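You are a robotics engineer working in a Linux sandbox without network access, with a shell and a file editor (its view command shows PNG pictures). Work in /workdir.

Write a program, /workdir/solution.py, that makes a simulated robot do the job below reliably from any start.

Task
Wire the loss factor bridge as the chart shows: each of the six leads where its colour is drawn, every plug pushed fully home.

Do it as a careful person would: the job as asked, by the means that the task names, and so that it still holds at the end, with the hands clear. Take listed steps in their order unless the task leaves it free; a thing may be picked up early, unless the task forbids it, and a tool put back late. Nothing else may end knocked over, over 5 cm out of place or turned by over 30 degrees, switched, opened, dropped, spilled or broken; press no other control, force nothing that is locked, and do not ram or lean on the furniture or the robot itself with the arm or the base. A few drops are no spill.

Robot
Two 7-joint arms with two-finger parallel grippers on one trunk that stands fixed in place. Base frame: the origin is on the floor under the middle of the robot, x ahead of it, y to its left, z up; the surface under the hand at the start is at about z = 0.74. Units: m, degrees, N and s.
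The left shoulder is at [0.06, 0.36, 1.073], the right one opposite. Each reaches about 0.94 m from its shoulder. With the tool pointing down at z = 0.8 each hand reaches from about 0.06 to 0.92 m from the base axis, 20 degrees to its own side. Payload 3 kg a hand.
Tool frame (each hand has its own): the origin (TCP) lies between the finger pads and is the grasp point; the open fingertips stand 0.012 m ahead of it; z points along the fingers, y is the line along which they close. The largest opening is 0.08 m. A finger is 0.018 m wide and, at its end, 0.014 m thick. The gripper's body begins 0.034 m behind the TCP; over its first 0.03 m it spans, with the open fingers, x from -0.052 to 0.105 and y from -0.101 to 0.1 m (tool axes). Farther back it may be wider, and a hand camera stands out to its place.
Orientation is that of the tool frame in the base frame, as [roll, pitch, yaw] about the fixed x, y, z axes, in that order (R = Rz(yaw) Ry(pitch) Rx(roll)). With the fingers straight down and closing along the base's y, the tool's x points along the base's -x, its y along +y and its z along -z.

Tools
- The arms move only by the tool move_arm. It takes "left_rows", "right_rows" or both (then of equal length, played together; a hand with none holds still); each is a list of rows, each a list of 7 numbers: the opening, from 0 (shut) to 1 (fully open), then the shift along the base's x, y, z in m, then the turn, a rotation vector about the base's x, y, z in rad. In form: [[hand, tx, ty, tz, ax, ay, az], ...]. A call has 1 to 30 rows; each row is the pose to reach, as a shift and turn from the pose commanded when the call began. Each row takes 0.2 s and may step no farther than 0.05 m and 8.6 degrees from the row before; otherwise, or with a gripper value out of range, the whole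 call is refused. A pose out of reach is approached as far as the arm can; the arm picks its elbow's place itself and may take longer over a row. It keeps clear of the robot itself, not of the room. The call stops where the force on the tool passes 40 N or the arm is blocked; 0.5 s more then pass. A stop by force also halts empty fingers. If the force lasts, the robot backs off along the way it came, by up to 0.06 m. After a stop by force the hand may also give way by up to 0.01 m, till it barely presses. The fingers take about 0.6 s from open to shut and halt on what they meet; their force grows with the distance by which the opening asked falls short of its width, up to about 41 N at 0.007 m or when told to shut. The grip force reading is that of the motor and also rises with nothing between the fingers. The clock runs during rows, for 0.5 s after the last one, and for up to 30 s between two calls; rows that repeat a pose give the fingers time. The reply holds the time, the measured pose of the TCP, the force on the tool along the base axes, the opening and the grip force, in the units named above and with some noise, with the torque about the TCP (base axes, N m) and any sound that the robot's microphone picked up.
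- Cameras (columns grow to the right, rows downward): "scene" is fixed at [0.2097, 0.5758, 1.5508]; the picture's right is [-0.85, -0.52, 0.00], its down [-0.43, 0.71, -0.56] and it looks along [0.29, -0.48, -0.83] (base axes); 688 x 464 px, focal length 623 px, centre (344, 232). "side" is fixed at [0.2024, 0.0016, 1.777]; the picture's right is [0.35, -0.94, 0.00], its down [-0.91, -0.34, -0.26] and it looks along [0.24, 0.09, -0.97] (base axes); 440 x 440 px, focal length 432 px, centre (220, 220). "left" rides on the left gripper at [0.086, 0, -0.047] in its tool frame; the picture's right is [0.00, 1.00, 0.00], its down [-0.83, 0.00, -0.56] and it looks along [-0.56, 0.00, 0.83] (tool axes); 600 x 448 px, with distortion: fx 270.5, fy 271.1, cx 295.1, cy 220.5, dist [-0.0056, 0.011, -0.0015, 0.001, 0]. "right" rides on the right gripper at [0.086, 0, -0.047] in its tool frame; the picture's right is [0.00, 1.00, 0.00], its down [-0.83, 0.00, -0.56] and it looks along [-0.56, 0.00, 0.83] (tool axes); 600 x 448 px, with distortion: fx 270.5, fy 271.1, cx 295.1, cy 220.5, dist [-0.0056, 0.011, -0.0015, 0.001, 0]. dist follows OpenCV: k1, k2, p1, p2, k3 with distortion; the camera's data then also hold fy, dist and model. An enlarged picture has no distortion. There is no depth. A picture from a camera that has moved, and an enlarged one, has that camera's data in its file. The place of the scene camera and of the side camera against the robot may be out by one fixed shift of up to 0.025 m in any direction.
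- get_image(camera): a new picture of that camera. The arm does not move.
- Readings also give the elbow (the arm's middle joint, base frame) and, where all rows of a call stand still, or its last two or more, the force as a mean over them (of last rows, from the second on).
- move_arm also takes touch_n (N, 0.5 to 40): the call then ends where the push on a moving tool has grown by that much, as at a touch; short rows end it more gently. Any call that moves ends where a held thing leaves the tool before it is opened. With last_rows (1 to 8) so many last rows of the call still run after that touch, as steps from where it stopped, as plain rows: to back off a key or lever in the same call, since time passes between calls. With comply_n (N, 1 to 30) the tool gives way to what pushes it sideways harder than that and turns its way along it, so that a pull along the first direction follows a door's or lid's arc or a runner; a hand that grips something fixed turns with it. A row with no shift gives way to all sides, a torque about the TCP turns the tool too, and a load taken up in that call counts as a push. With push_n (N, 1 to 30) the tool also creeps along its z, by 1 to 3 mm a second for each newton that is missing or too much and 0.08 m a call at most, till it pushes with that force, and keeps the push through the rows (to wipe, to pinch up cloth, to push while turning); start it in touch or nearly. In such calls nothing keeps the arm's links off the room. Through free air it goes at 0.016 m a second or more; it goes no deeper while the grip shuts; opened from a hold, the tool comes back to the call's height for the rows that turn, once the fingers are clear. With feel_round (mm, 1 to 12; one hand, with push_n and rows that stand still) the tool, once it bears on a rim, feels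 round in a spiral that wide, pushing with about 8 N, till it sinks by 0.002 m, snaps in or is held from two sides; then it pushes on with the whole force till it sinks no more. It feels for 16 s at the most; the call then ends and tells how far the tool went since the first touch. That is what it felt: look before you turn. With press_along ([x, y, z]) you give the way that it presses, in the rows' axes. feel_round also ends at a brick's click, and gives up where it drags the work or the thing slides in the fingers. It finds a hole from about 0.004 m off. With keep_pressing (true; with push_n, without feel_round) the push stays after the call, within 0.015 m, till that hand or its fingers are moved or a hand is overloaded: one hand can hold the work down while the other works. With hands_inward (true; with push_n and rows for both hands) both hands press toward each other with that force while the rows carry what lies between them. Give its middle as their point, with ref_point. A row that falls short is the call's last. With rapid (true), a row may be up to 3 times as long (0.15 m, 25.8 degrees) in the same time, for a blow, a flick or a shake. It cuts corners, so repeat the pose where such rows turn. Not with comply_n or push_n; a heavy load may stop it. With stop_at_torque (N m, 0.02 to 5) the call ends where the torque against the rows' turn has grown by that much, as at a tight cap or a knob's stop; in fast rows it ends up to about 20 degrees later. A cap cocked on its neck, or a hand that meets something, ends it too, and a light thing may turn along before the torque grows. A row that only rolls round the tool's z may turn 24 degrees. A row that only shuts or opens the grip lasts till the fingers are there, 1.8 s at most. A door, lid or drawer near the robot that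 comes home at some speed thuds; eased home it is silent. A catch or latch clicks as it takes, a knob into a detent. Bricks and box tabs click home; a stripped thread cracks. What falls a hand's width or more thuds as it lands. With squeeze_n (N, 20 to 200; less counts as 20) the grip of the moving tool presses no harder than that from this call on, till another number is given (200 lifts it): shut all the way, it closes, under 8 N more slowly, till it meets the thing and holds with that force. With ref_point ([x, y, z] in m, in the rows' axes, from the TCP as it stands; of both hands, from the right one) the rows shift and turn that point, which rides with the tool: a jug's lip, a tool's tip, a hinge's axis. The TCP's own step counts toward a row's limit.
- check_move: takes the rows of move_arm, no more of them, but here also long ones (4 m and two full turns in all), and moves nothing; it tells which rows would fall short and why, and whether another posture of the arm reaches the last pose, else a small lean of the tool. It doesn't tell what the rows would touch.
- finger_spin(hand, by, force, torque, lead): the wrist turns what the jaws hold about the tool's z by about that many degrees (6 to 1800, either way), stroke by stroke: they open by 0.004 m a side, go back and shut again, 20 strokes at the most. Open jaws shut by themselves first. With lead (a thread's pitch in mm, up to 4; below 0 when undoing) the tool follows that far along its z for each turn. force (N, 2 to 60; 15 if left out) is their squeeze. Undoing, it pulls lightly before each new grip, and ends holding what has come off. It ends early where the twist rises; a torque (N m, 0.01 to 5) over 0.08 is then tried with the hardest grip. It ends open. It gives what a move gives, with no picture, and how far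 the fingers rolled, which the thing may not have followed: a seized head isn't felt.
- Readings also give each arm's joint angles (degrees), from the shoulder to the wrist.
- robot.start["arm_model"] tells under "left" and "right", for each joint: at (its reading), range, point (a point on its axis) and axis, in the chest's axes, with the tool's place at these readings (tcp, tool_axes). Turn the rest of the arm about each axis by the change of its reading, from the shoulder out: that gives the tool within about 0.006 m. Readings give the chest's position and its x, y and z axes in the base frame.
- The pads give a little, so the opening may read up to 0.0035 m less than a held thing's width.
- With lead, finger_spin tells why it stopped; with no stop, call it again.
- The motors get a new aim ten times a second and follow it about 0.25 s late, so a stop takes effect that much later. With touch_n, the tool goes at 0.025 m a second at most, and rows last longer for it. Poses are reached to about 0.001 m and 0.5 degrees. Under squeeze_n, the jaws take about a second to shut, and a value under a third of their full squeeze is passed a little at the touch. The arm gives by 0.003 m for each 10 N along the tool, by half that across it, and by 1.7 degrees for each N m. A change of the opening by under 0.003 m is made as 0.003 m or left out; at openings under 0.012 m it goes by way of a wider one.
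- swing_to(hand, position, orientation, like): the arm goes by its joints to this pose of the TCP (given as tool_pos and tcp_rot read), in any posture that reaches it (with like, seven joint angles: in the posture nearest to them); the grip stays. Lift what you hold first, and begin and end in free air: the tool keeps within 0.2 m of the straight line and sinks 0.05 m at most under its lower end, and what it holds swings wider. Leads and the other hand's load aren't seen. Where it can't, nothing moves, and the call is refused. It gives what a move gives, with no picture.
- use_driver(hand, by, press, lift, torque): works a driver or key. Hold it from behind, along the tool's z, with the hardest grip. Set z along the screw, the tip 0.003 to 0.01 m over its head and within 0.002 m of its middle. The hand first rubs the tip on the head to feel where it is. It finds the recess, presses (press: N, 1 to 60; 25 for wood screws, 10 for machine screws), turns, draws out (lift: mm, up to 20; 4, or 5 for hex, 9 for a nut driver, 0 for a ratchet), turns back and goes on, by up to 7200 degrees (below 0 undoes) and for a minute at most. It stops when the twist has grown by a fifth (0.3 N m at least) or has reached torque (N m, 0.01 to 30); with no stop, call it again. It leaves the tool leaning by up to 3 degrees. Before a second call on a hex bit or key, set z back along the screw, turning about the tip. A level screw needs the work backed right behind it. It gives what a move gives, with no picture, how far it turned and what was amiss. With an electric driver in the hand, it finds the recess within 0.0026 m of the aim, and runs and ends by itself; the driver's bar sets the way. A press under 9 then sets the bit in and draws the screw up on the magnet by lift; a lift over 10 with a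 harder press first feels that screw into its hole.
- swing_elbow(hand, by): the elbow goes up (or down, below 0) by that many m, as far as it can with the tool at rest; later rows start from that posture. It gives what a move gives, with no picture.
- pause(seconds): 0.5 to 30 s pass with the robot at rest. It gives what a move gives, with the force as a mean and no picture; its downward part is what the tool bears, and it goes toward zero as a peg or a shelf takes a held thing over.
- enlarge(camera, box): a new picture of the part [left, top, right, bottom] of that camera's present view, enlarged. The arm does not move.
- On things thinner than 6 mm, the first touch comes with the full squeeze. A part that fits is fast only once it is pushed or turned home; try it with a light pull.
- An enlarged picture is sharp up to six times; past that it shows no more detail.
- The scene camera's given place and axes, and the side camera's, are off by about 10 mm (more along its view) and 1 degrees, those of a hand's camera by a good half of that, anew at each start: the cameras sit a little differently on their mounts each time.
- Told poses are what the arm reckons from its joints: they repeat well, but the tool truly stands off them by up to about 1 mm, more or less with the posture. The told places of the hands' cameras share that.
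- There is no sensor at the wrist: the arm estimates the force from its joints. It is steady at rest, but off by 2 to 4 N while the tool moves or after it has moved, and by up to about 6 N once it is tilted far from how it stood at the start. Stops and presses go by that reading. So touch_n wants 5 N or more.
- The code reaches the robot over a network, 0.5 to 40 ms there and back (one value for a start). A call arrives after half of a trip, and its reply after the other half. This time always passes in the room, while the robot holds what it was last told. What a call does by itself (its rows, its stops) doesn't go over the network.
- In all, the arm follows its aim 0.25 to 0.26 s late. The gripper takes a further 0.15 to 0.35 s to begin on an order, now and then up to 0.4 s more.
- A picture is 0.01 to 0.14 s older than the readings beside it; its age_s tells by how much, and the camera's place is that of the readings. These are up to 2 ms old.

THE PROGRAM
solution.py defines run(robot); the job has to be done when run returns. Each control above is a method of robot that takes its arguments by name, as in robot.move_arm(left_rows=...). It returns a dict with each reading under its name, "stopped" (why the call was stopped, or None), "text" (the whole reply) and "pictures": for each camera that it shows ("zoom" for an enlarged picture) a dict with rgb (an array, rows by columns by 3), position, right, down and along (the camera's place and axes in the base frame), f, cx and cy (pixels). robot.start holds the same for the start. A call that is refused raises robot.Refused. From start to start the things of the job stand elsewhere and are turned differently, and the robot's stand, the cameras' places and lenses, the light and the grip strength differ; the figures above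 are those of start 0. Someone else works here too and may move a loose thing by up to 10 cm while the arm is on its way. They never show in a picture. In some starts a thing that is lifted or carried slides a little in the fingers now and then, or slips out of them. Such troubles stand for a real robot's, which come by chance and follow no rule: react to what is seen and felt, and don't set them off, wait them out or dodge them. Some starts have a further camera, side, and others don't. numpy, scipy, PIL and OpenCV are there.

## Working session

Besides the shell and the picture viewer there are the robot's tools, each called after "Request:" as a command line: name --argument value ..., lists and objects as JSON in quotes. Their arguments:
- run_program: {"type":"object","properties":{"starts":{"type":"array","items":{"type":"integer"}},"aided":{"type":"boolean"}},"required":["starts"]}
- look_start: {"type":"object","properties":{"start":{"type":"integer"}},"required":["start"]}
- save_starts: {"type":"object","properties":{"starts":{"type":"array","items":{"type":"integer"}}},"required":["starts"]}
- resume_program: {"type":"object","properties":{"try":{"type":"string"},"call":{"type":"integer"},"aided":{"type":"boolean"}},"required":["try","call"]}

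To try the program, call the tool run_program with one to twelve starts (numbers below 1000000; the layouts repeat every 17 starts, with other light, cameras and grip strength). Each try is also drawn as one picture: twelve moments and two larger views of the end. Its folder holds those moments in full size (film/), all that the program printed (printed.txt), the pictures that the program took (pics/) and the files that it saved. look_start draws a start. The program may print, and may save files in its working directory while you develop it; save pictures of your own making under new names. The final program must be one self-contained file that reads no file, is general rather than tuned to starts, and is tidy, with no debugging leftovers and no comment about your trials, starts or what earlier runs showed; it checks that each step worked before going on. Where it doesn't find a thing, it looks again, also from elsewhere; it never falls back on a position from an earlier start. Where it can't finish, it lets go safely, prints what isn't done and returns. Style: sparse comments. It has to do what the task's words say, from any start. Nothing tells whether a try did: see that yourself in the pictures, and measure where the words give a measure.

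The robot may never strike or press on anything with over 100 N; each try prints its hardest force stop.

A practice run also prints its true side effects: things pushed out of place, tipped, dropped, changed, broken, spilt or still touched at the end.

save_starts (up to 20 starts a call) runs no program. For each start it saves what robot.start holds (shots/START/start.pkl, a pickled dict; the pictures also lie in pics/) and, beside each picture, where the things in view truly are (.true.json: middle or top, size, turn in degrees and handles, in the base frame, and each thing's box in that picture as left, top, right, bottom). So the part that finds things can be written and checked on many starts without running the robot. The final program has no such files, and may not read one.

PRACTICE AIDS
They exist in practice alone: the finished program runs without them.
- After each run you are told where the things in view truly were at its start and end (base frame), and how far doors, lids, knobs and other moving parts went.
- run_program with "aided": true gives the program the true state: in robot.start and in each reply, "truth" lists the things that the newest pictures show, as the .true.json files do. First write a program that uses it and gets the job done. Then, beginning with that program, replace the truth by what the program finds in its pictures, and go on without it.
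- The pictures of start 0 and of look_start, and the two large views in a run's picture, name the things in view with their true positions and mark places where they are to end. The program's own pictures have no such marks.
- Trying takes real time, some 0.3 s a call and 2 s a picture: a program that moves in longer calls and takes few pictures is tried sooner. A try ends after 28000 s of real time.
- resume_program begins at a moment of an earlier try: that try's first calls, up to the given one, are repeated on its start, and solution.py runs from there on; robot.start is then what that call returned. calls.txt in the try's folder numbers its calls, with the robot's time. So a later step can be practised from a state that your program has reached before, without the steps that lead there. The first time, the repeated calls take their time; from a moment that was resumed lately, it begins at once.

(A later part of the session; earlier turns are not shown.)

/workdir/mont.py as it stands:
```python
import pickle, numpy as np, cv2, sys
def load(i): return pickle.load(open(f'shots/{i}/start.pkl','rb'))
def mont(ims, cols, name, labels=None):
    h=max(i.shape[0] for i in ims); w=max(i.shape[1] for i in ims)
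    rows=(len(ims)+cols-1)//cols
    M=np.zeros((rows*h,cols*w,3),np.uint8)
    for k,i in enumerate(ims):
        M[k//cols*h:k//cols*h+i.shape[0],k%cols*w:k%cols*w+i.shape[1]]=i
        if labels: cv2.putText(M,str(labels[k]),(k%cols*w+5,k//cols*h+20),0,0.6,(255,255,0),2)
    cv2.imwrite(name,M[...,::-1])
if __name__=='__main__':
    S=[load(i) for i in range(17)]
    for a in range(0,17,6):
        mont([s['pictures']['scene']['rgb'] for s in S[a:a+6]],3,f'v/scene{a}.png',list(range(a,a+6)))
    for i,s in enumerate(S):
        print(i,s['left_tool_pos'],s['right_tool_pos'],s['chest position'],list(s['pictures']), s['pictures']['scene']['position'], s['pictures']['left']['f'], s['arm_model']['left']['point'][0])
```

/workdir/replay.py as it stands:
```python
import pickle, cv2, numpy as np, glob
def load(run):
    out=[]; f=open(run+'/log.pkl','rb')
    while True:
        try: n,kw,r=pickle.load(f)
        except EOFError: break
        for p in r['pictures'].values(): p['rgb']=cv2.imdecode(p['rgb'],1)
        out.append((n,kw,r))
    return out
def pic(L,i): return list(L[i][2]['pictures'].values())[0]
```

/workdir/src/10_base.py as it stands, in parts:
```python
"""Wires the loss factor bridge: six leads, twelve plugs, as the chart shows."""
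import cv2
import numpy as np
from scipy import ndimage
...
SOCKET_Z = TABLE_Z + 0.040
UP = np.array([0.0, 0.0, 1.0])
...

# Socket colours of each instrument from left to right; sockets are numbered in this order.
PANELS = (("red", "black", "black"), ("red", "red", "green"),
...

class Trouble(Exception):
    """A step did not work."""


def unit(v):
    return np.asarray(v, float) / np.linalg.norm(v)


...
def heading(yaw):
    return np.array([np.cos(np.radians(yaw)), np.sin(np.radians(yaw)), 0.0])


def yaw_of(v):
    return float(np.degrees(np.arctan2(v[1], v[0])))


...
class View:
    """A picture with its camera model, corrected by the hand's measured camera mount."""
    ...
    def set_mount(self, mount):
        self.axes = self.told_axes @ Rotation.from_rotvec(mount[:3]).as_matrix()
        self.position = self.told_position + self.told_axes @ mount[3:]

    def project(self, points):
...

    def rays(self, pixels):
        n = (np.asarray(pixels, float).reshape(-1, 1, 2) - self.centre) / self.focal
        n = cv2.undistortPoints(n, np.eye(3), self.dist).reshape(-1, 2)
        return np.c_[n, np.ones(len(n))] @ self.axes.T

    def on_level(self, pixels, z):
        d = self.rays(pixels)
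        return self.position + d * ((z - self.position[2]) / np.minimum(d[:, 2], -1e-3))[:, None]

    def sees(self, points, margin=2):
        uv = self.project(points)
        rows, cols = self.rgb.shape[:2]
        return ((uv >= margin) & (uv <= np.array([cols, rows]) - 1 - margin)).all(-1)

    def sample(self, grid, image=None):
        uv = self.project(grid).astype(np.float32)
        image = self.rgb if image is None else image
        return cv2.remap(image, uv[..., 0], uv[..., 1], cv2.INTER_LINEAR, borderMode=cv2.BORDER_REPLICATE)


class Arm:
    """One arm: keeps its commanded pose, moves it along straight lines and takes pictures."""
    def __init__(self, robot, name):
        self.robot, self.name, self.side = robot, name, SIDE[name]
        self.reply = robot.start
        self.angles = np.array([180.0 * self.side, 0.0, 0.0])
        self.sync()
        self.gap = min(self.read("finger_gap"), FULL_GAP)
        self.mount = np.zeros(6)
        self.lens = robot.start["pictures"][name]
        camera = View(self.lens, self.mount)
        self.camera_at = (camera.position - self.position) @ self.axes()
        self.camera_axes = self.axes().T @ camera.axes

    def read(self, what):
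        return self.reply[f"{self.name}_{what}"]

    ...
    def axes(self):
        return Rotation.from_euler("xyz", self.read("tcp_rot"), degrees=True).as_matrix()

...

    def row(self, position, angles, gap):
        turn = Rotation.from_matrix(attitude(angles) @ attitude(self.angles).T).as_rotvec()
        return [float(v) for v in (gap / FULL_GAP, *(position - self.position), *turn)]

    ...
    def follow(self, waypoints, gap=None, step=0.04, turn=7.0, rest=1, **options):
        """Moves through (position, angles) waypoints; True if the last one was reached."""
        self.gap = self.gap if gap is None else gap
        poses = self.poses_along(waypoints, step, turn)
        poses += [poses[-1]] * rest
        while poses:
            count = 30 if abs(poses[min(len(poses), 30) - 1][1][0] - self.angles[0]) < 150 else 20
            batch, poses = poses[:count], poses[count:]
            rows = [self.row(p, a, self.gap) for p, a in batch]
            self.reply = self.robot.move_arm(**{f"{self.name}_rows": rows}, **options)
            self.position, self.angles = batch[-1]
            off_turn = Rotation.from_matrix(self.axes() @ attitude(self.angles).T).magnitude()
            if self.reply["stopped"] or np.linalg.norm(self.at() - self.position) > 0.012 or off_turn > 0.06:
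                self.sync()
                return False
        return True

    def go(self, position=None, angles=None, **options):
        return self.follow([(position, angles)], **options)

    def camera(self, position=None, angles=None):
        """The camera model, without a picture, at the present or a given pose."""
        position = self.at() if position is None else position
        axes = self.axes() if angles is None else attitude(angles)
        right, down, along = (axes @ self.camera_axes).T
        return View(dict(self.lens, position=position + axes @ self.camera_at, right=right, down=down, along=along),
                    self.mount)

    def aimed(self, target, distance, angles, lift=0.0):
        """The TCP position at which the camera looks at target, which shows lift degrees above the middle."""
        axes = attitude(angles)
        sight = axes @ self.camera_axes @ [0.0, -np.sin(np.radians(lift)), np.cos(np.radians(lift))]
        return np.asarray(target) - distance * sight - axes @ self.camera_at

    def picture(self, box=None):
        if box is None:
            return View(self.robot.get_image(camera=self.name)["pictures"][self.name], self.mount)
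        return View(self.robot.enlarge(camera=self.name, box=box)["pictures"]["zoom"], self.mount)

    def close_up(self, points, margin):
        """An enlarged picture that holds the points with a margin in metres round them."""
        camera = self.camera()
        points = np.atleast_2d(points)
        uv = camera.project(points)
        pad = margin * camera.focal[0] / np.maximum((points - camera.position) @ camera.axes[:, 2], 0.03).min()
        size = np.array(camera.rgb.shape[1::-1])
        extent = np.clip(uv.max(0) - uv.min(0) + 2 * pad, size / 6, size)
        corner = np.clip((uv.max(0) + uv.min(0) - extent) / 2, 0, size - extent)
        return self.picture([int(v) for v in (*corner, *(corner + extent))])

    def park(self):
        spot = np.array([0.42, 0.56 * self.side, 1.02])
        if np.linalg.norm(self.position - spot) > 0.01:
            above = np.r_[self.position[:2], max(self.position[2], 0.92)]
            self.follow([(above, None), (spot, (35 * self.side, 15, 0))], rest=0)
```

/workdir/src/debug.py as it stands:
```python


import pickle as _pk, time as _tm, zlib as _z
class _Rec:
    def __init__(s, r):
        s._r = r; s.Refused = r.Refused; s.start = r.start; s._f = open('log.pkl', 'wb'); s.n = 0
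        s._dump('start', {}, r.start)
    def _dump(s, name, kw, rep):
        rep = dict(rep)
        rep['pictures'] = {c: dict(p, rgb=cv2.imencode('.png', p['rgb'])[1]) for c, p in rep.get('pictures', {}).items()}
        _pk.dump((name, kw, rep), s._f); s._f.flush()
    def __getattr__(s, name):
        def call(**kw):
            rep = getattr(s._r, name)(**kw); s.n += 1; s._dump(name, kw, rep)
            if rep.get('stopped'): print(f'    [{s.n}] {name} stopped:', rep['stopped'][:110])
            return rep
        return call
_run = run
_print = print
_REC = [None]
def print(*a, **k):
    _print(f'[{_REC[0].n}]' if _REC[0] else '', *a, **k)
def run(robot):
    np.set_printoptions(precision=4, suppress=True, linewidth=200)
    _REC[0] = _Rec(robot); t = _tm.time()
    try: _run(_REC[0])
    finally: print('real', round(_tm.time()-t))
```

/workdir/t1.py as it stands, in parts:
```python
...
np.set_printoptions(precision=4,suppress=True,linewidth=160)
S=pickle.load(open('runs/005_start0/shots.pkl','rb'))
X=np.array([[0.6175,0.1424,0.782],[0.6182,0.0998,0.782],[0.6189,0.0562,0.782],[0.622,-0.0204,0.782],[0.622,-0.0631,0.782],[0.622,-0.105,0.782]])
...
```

View /workdir/v/a.png

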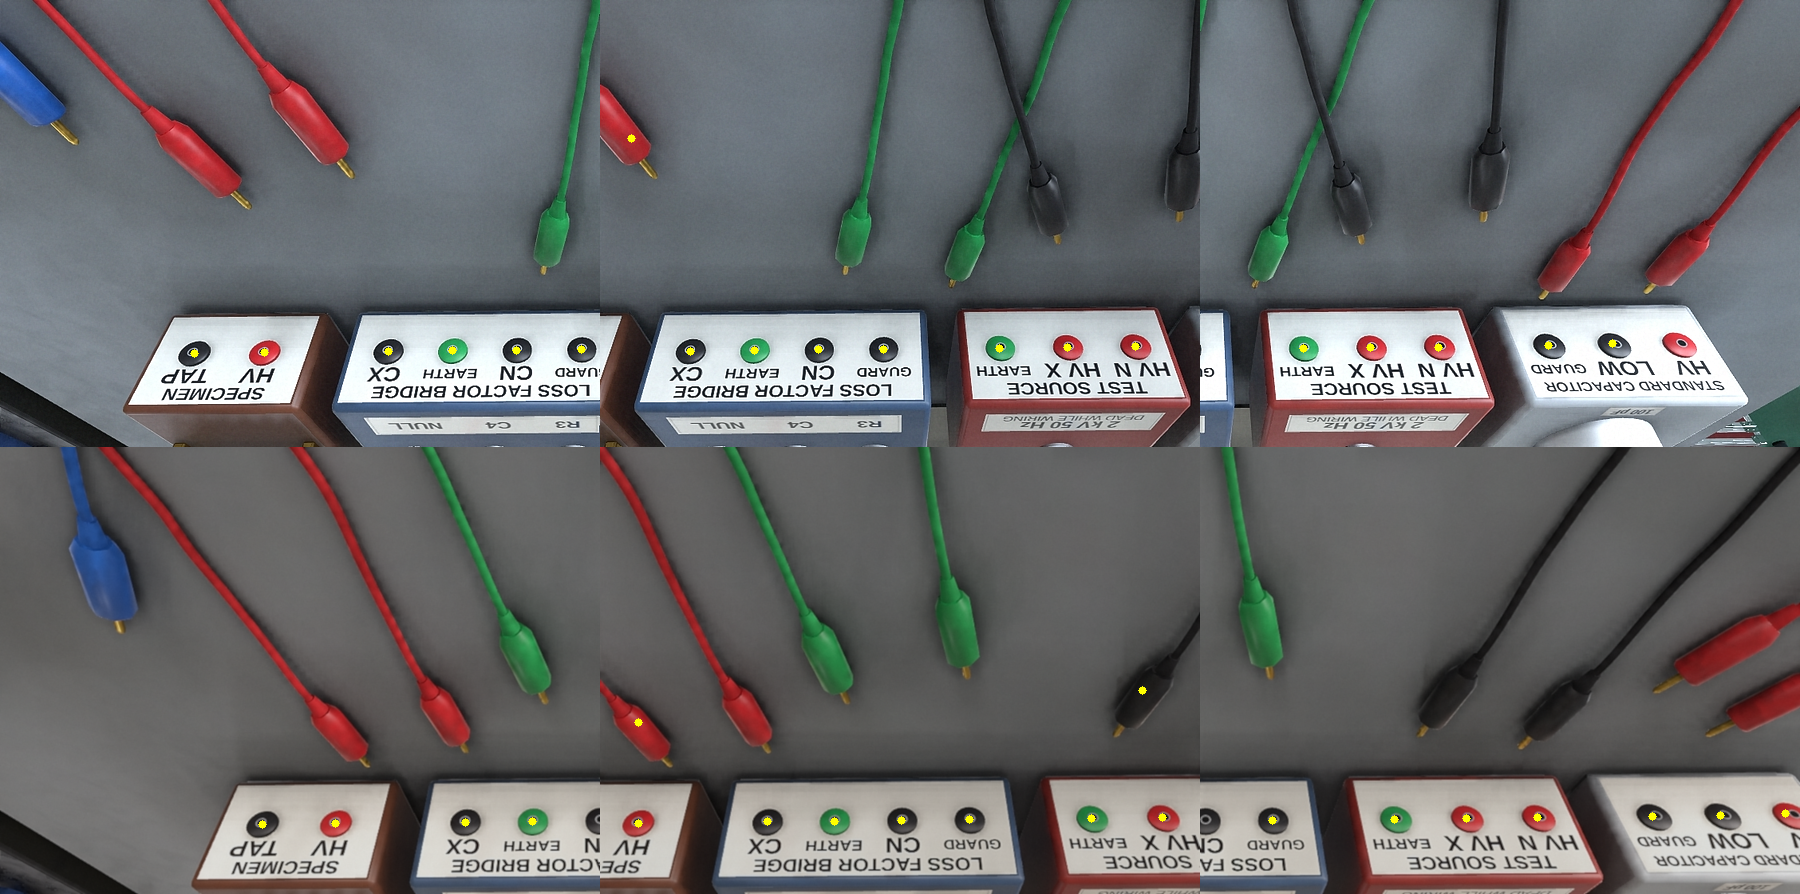

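```bash
cd /workdir
cat > src/20_sockets.py <<'E'


class Row:
    """The row of instruments: where its middle socket line lies and which way the plugs go in."""

    def __init__(self, pose):
        self.pose = np.array(pose, float)
        self.middle = self.pose[:3]
        self.yaw = float(np.degrees(self.pose[3]))
        self.inward, self.leftward = heading(self.yaw), heading(self.yaw + 90)
        self.sockets = self.middle + np.outer(SOCKET_SPOTS, self.leftward)

    def local(self, points):
        """Distance beyond the socket faces and to the left of the middle."""
        d = np.asarray(points) - self.middle
        return d @ self.inward, d @ self.leftward

    def place(self, ahead, left, z):
        return np.r_[(self.middle + ahead * self.inward + left * self.leftward)[:2], z]


def disc(radius):
    return cv2.getStructuringElement(cv2.MORPH_ELLIPSE, (2 * radius + 1,) * 2)


def socket_spots(view):
    """Round red, green or black spots on white panels, as (view, pixel, place at socket height, colour)."""
    rgb = cv2.GaussianBlur(view.rgb, (0, 0), 0.7).astype(np.float32)
    low, high = rgb.min(2), rgb.max(2)
    paper = cv2.morphologyEx(low, cv2.MORPH_CLOSE, np.ones((61, 61), np.uint8))
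    ink = ((low < 0.55 * paper) | (low < 0.6 * high)).astype(np.uint8)
    found = []
    contours, tree = cv2.findContours(ink, cv2.RETR_CCOMP, cv2.CHAIN_APPROX_NONE)
    for contour, links in zip(contours, tree[0] if contours else []):
        area = cv2.contourArea(contour)
        if links[3] >= 0 or not 60 < area < 4000:
            continue
        blob = cv2.drawContours(np.zeros_like(ink), [contour], -1, 1, -1)
        blob = cv2.morphologyEx(blob, cv2.MORPH_OPEN, disc(int(0.25 * np.sqrt(area))))
        if blob.sum() < 0.5 * area:
            continue
        contour = max(cv2.findContours(blob, cv2.RETR_EXTERNAL, cv2.CHAIN_APPROX_NONE)[0], key=len)
        if len(contour) < 12:
            continue
        pixel, sizes, _ = cv2.fitEllipse(contour)
        place = view.on_level(pixel, SOCKET_Z)[0]
        width = np.sqrt(sizes[0] * sizes[1]) * view.depth(place) / view.focal[0]
        roundness = cv2.contourArea(contour) / (np.pi * sizes[0] * sizes[1] / 4)
        if 0.014 < width < 0.028 and roundness > 0.93 and min(sizes) > 0.45 * max(sizes) and place[0] < 1.0:
            r, g, b = np.median(rgb[blob > 0], 0)
            found.append((view, pixel, place, "red" if r > 1.5 * g else "green" if g > 1.3 * r else "black"))
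    return found


def match_row(spots):
    """Lays the row's pattern over the spots; gives the row and the (view, socket, pixel) sightings."""
    best = (0, None, [])
    places = np.array([spot[2] for spot in spots])
    fits = np.array([[spot[3] == colour for colour in SOCKET_COLOURS] for spot in spots])
    pairs = [(i, k) for i in range(len(spots)) for k in range(12) if fits[i, k]]
    for (i, k), (j, m) in itertools.product(pairs, pairs):
        if m < k + 4:
            continue
        leftward = (places[i] - places[j]) / (SOCKET_SPOTS[k] - SOCKET_SPOTS[m])
        if abs(np.linalg.norm(leftward) - 1) > 0.12 or leftward[1] < 0.6:
            continue
        middle = places[i] - SOCKET_SPOTS[k] * leftward
        misses = np.linalg.norm(places[:, None] - middle - np.outer(SOCKET_SPOTS, leftward), axis=2)
        hits = fits & (misses < 0.008)
        if hits.any(0).sum() > best[0]:
            best = (hits.any(0).sum(), Row([*middle, np.radians(yaw_of(leftward) - 90)]),
                    [(spots[n][0], socket, spots[n][1]) for n, socket in zip(*np.nonzero(hits))])
    return best[1:] if best[0] >= 9 else (None, [])


def find_ring(view, guess, inward, reach):
    """The pixel of the bright ring round a socket's hole within reach of the guess, or None."""
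    pitch = 0.00015
    if unit(guess - view.position) @ inward < 0.3 or not view.sees(guess, 8):
        return None
    across = np.cross(inward, UP)
    half, search = 30, int(reach / pitch)
    ticks = np.arange(-half - search, half + search + 1) * pitch
    patch = view.sample(guess + ticks[None, :, None] * across - ticks[:, None, None] * UP)
    radius = np.hypot(*np.meshgrid(*[np.arange(-half, half + 1) * pitch] * 2))
    ring = np.exp(-((radius - 0.0028) / 0.0004) ** 2) - 0.5 * (radius < 0.0023)
    score = cv2.matchTemplate(patch.min(2).astype(np.float32), ring.astype(np.float32), cv2.TM_CCOEFF_NORMED)
    _, best, _, (col, line) = cv2.minMaxLoc(score)
    if best < 0.6 or not (0 < col < 2 * search and 0 < line < 2 * search):
        return None
    place = guess + (col - search) * pitch * across - (line - search) * pitch * UP
    return view.project(place) if view.sees(place, 6) else None


def ring_sightings(views, row, reach):
    found = [(view, k, find_ring(view, row.sockets[k], row.inward, reach)) for view in views for k in range(12)]
    return [sighting for sighting in found if sighting[2] is not None]


def adjust(arm, sightings):
    """Fits the arm's camera mount and its idea of the row to the sightings; gives the typical misfit."""
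    views = list({id(view): view for view, _, _ in sightings}.values())
    groups = [(view, [k for v, k, _ in sightings if v is view], np.array([uv for v, _, uv in sightings if v is view]))
              for view in views]

    def misfits(x):
        sockets, parts = Row(x[6:]).sockets, []
        for view, numbers, pixels in groups:
            view.set_mount(x[:6])
            points = sockets[numbers]
            parts.append(((view.project(points) - pixels) * view.depth(points)[:, None] / view.focal).ravel())
        return np.concatenate(parts)

    def residuals(x):
        return np.r_[x[:3] / 0.015, x[3:6] / 0.01, (x[8] - SOCKET_Z) / 0.001, misfits(x) / 0.0006]

    x = least_squares(residuals, np.r_[arm.mount, arm.row.pose], loss="soft_l1", x_scale=0.001).x
    arm.mount, arm.row = x[:6], Row(x[6:])
    return float(np.median(np.abs(misfits(x))))


def find_row(arm):
    """Looks at the instruments from the front, from several places if need be, until the row is found."""
    for x, y, z in ((0.44, 0.0, 0.96), (0.40, 0.12, 1.0), (0.48, -0.10, 0.98), (0.52, 0.2, 0.94)):
        arm.go((x, y * arm.side + 0.02, z), (180 * arm.side, -22, 0), rest=2)
        views = [arm.picture([left, 50, left + 300, 274]) for left in (0, 150, 300)]
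        arm.row, sightings = match_row([spot for view in views for spot in socket_spots(view)])
        if arm.row:
            adjust(arm, sightings)
            return views
    raise Trouble("the sockets were not found")


def calibrate(arm, views):
    """Views the arm's near sockets from several sides to learn how its camera truly sits."""
    own = np.arange(0, 7) if arm.side > 0 else np.arange(5, 12)
    sightings = ring_sightings(views, arm.row, 0.008)
    for yaw, tilt, roll, distance, lift in ((150, -10, 0, 0.27, -12), (35, 45, 0, 0.24, 26), (0, 50, 20, 0.24, 24),
                                            (0, 50, -20, 0.24, 24), (0, 35, 0, 0.19, 31)):
        angles = (arm.row.yaw + yaw * arm.side, tilt, roll * arm.side)
        spot = arm.aimed(arm.row.sockets[own].mean(0), distance, angles, lift)
        high = np.r_[spot[:2], max(spot[2], 0.93)] if abs(angles[0] - arm.angles[0]) > 60 else spot
        arm.follow([(high, angles), (spot, angles)], rest=2)
        views = views + [arm.close_up(arm.row.sockets[own], 0.015)]
        sightings += ring_sightings(views[-1:], arm.row, 0.018)
        if sightings:
            adjust(arm, sightings)
    for view in views:
        view.set_mount(arm.mount)
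    sightings = ring_sightings(views, arm.row, 0.003)
    if len({id(view) for view, _, _ in sightings}) < 5 or adjust(arm, sightings) > 0.0006:
        raise Trouble(f"the {arm.name} camera could not be calibrated")
    print(arm.name, len(sightings), round(adjust(arm, sightings)*1000, 2), np.degrees(arm.mount[:3]).round(2), (arm.mount[3:]*1000).round(1), arm.row.pose)  # DBG
E
python3 - <<'E'
s=open('/workdir/src/10_base.py').read()
i=s.index("# Socket colours of each"); j=s.index("class Trouble")
s=s[:i]+'''# The sockets from left to right: capacitor 0-2, source 3-5, bridge 6-9, specimen 10-11.
SOCKET_COLOURS = ("red", "black", "black", "red", "red", "green", "black", "black", "green", "black", "red", "black")
SOCKET_SPOTS = 0.286 - np.array([0, 42, 84, 155, 199, 243, 319, 361, 403, 445, 526, 572]) / 1000


'''+s[j:]
s=s.replace("import cv2\n","import itertools\n\nimport cv2\n",1)
s=s.replace("    def rays(self, pixels):","    def depth(self, points):\n        return (np.asarray(points) - self.position) @ self.axes[:, 2]\n\n    def rays(self, pixels):")
s=s.replace("np.maximum((points - camera.position) @ camera.axes[:, 2], 0.03).min()","max(camera.depth(points).min(), 0.03)")
s=s.replace("def row(self, position","def step_to(self, position").replace("self.row(p, a, self.gap)","self.step_to(p, a, self.gap)")
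s=s.replace("        self.mount = np.zeros(6)\n","        self.mount, self.row = np.zeros(6), None\n")
open('/workdir/src/10_base.py','w').write(s)
E
cat > t3.py <<'E'
from replay import *
from mont import mont
ims=[]
for k in (1,3,6,8,10,14):
    L=load(f'runs/008_start{k}')
    idx=[i for i,(n,kw,r) in enumerate(L) if n=='enlarge' and kw['box']==[80,0,520,330]]
    ims+=[pic(L,idx[j])['rgb'] for j in ((0,) if k not in (6,10,1) else (0,3 if k!=1 else 1))]
mont(ims,3,'v/a.png')
E
python3 t3.py
```

```text
(no output)
```

View /workdir/v/a.png

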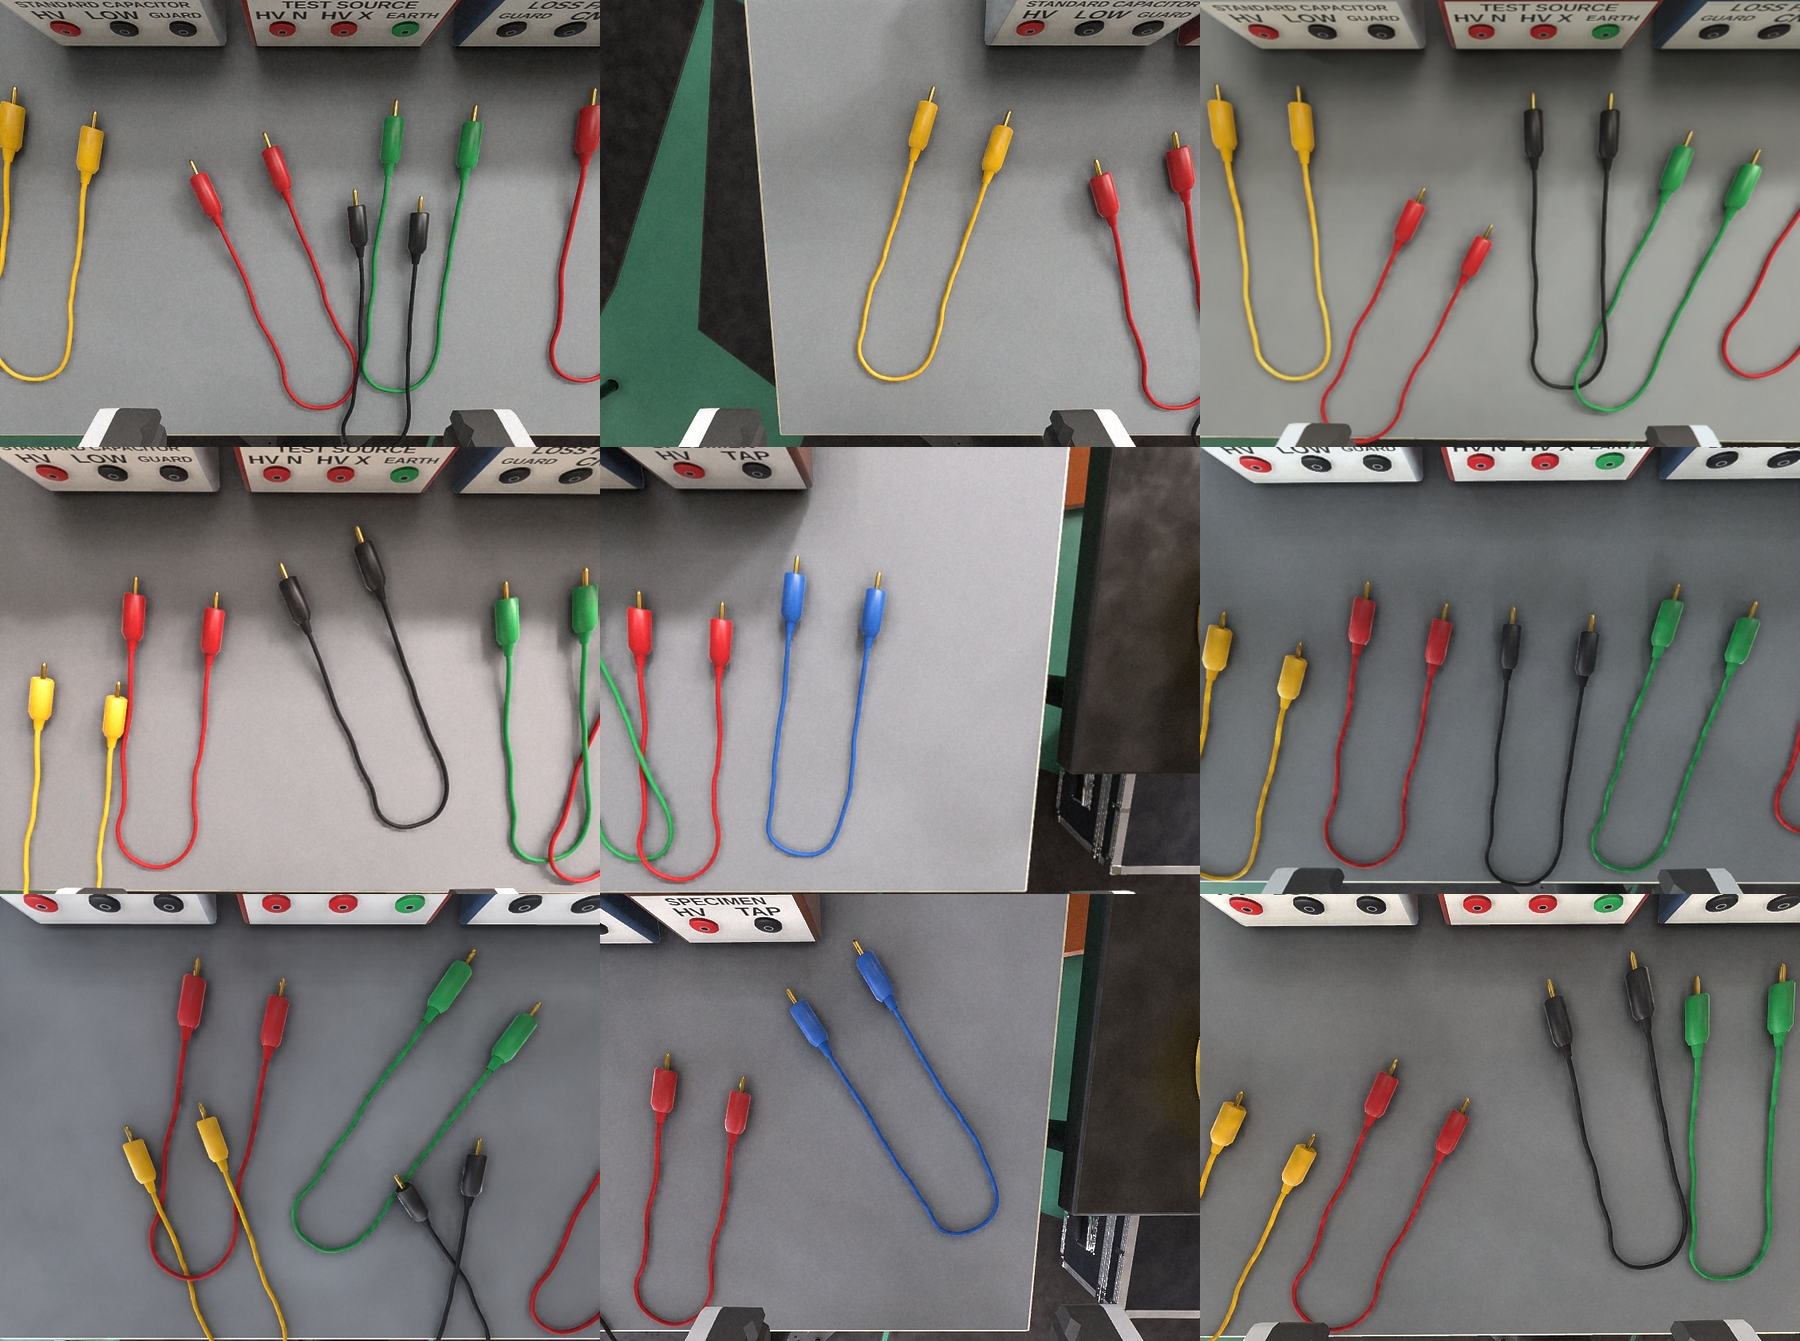

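```bash
cd /workdir; cat src/10_base.py src/20_sockets.py > lib.py; cat > t4.py <<'E'
import lib as S, pickle, numpy as np, cv2
from replay import *
m=np.r_[np.radians([0.77,-0.17,0.37]),-0.0021,-0.0028,0.007]
P=pickle.load(open('runs/005_start0/shots.pkl','rb'))
u=S.heading(14); l=S.heading(104); c=np.array([0.498,-0.037,0.748])
out=[]
for i in (13,14):
    v=S.View(P[i],m)
    s=np.arange(-600,400)*1e-4; t=np.arange(-150,150)*1e-4
    im=v.sample(c+s[None,:,None]*u-t[:,None,None]*l).copy()
    for k in range(0,1000,50): cv2.line(im,(k,0),(k,20 if k%100 else 40),(255,255,255),1); cv2.putText(im,str((k-600)//10),(k+2,50),0,0.4,(255,255,255),1)
    for k in range(0,300,10): cv2.line(im,(990,k),(999,k),(255,255,255),1)
    out.append(im)
    g=im.astype(float); mask=(g[...,1]-g[...,0]>15)|(g[...,0]-g[...,2]>25)
    print([(int((k-600)/10),int(mask[:,k].sum()),int(np.nonzero(mask[:,k])[0].mean()-150) if mask[:,k].any() else 0) for k in range(140,940,20)])
L=load('runs/008_start1'); idx=[i for i,(n,kw,r) in enumerate(L) if n=='enlarge' and kw['box']==[80,0,520,330]]
M=np.zeros((300,1000,3),np.uint8)
for j,i in ((1,idx[1]),(3,idx[3])):
    s,mm=pickle.load(open('runs/008_start1/%s.pkl'%('left' if j==1 else 'right'),'rb')); v=S.View(pic(L,i),mm); mid=(s[0]+s[-1])/2
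    a=np.arange(300)*-0.0015+0.03; b=np.arange(1000)*-0.0015+0.75
    G=np.stack(np.broadcast_arrays(mid[0]+a[:,None],mid[1]+b[None],0.74),-1)
    M[v.sees(G)]=v.sample(G)[v.sees(G)]
out.append(M)
cv2.imwrite('v/a.png',np.vstack(out)[...,::-1])
E
python3 t4.py
```

```text
[(-46, 76, 0), (-44, 77, 0), (-42, 76, 0), (-40, 76, 0), (-38, 76, 0), (-36, 77, 1), (-34, 77, 1), (-32, 76, 1), (-30, 76, 1), (-28, 77, 2), (-26, 77, 2), (-24, 78, 2), (-22, 84, 1), (-20, 121, 2), (-18, 142, 1), (-16, 161, 2), (-14, 161, 2), (-12, 162, 1), (-10, 162, 1), (-8, 162, 1), (-6, 161, 1), (-4, 162, 0), (-2, 162, 0), (0, 162, 0), (2, 162, 0), (4, 161, 0), (6, 162, 0), (8, 162, 0), (10, 162, 0), (12, 162, 0), (14, 161, -1), (16, 135, 0), (18, 40, -2), (20, 40, -2), (22, 40, -2), (24, 40, -2), (26, 41, -3), (28, 36, -2), (30, 0, 0), (32, 0, 0)]
[(-46, 61, 2), (-44, 61, 2), (-42, 62, 2), (-40, 62, 2), (-38, 62, 2), (-36, 61, 3), (-34, 61, 3), (-32, 62, 3), (-30, 62, 3), (-28, 64, 3), (-26, 71, 3), (-24, 77, 3), (-22, 85, 3), (-20, 119, 0), (-18, 143, 1), (-16, 158, 1), (-14, 158, 1), (-12, 161, 2), (-10, 161, 2), (-8, 161, 2), (-6, 161, 2), (-4, 161, 2), (-2, 161, 2), (0, 161, 2), (2, 161, 2), (4, 161, 2), (6, 162, 1), (8, 162, 0), (10, 162, 0), (12, 162, 0), (14, 159, 0), (16, 138, 0), (18, 40, -1), (20, 40, -1), (22, 40, -1), (24, 40, -1), (26, 39, -2), (28, 35, -2), (30, 0, 0), (32, 0, 0)]
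```

View /workdir/v/a.png

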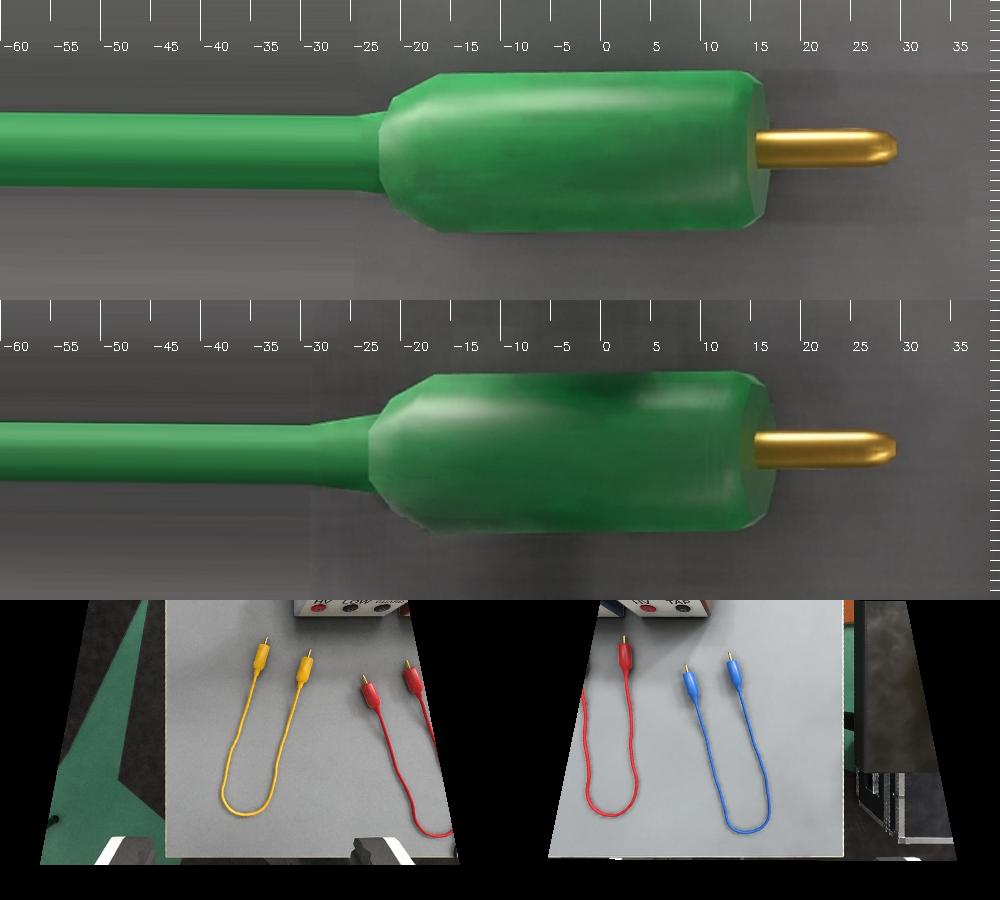

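```bash
cd /workdir
cat > src/probe.py <<'E'


def run(robot):
    L, R = Arm(robot, 'left'), Arm(robot, 'right')
    R.mount = np.r_[np.radians([0.77,-0.17,0.37]),-0.0021,-0.0028,0.007]
    L.park(); R.go((0.45,-0.1,1.0),(-90,0,0)); R.go(None,(0,35,0))
    for c,y in (([0.498,-0.037,0.748],14),([0.523,-0.173,0.748],22),([0.510,0.052,0.748],-2)):
        c=np.array(c); u=heading(y)
        R.go(c+0.02*u+[0,0,0.03],(y,10,0),rest=2)
        R.close_up([c+0.016*u],0.012)
        R.go(c-0.03*u+[0,0,0.03],(y,35,0),rest=2)
        R.close_up([c-0.03*u,c+0.03*u],0.003)
E
cat src/10_base.py src/20_sockets.py src/probe.py src/debug.py > solution.py
```

```text
(no output)
```

Request:
run_program --starts '[0]'

```text
start 0: the program ran to its end; ended at 24 s after 15 calls; force stops 0; side effects: none; picture: runs/009_start0/film.png
truly, at the start (base frame, m): yellow test lead middle [0.393, 0.399, 0.743]; yellow test plug middle [0.536, 0.4, 0.748], turned -103.0 degrees; yellow test plug middle [0.521, 0.336, 0.748], turned -103.0 degrees; red test lead middle [0.433, 0.141, 0.743]; red test plug middle [0.549, 0.226, 0.748], turned -67.0 degrees; red test plug middle [0.575, 0.165, 0.748], turned -67.0 degrees; black test lead middle [0.371, 0.09, 0.744]; black test plug middle [0.512, 0.118, 0.748], turned -92.0 degrees; black test plug middle [0.51, 0.052, 0.748], turned -92.0 degrees; green test lead middle [0.371, -0.104, 0.743]; green test plug middle [0.498, -0.037, 0.748], turned -76.0 degrees; green test plug middle [0.514, -0.101, 0.748], turned -76.0 degrees; red test lead middle [0.407, -0.256, 0.743]; red test plug middle [0.523, -0.173, 0.748], turned -68.0 degrees; red test plug middle [0.548, -0.234, 0.748], turned -68.0 degrees;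 blue test lead middle [0.477, -0.404, 0.743]
truly, at the end (base frame, m): yellow test lead middle [0.393, 0.399, 0.743]; yellow test plug middle [0.536, 0.4, 0.748], turned -103.0 degrees; yellow test plug middle [0.521, 0.336, 0.748], turned -103.0 degrees; red test lead middle [0.433, 0.141, 0.743]; red test plug middle [0.549, 0.226, 0.748], turned -67.0 degrees; red test plug middle [0.575, 0.165, 0.748], turned -67.0 degrees; black test lead middle [0.371, 0.09, 0.744]; black test plug middle [0.512, 0.118, 0.748], turned -92.0 degrees; black test plug middle [0.51, 0.052, 0.748], turned -92.0 degrees; green test lead middle [0.371, -0.104, 0.743]; green test plug middle [0.498, -0.037, 0.748], turned -76.0 degrees; green test plug middle [0.514, -0.101, 0.748], turned -76.0 degrees; red test lead middle [0.407, -0.256, 0.743]; red test plug middle [0.523, -0.173, 0.748], turned -68.0 degrees; red test plug middle [0.548, -0.234, 0.748], turned -68.0 degrees; blue test lead middle [0.477, -0.404, 0.743]
[15] real 15
```

```bash
cd /workdir; python3 - <<'E'
from replay import *
from mont import mont
L=load('runs/009_start0')
idx=[i for i,(n,kw,r) in enumerate(L) if n=='enlarge']
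mont([pic(L,i)['rgb'] for i in idx[0::2]+idx[1::2]],3,'v/a.png')
E
```

```text
(no output)
```

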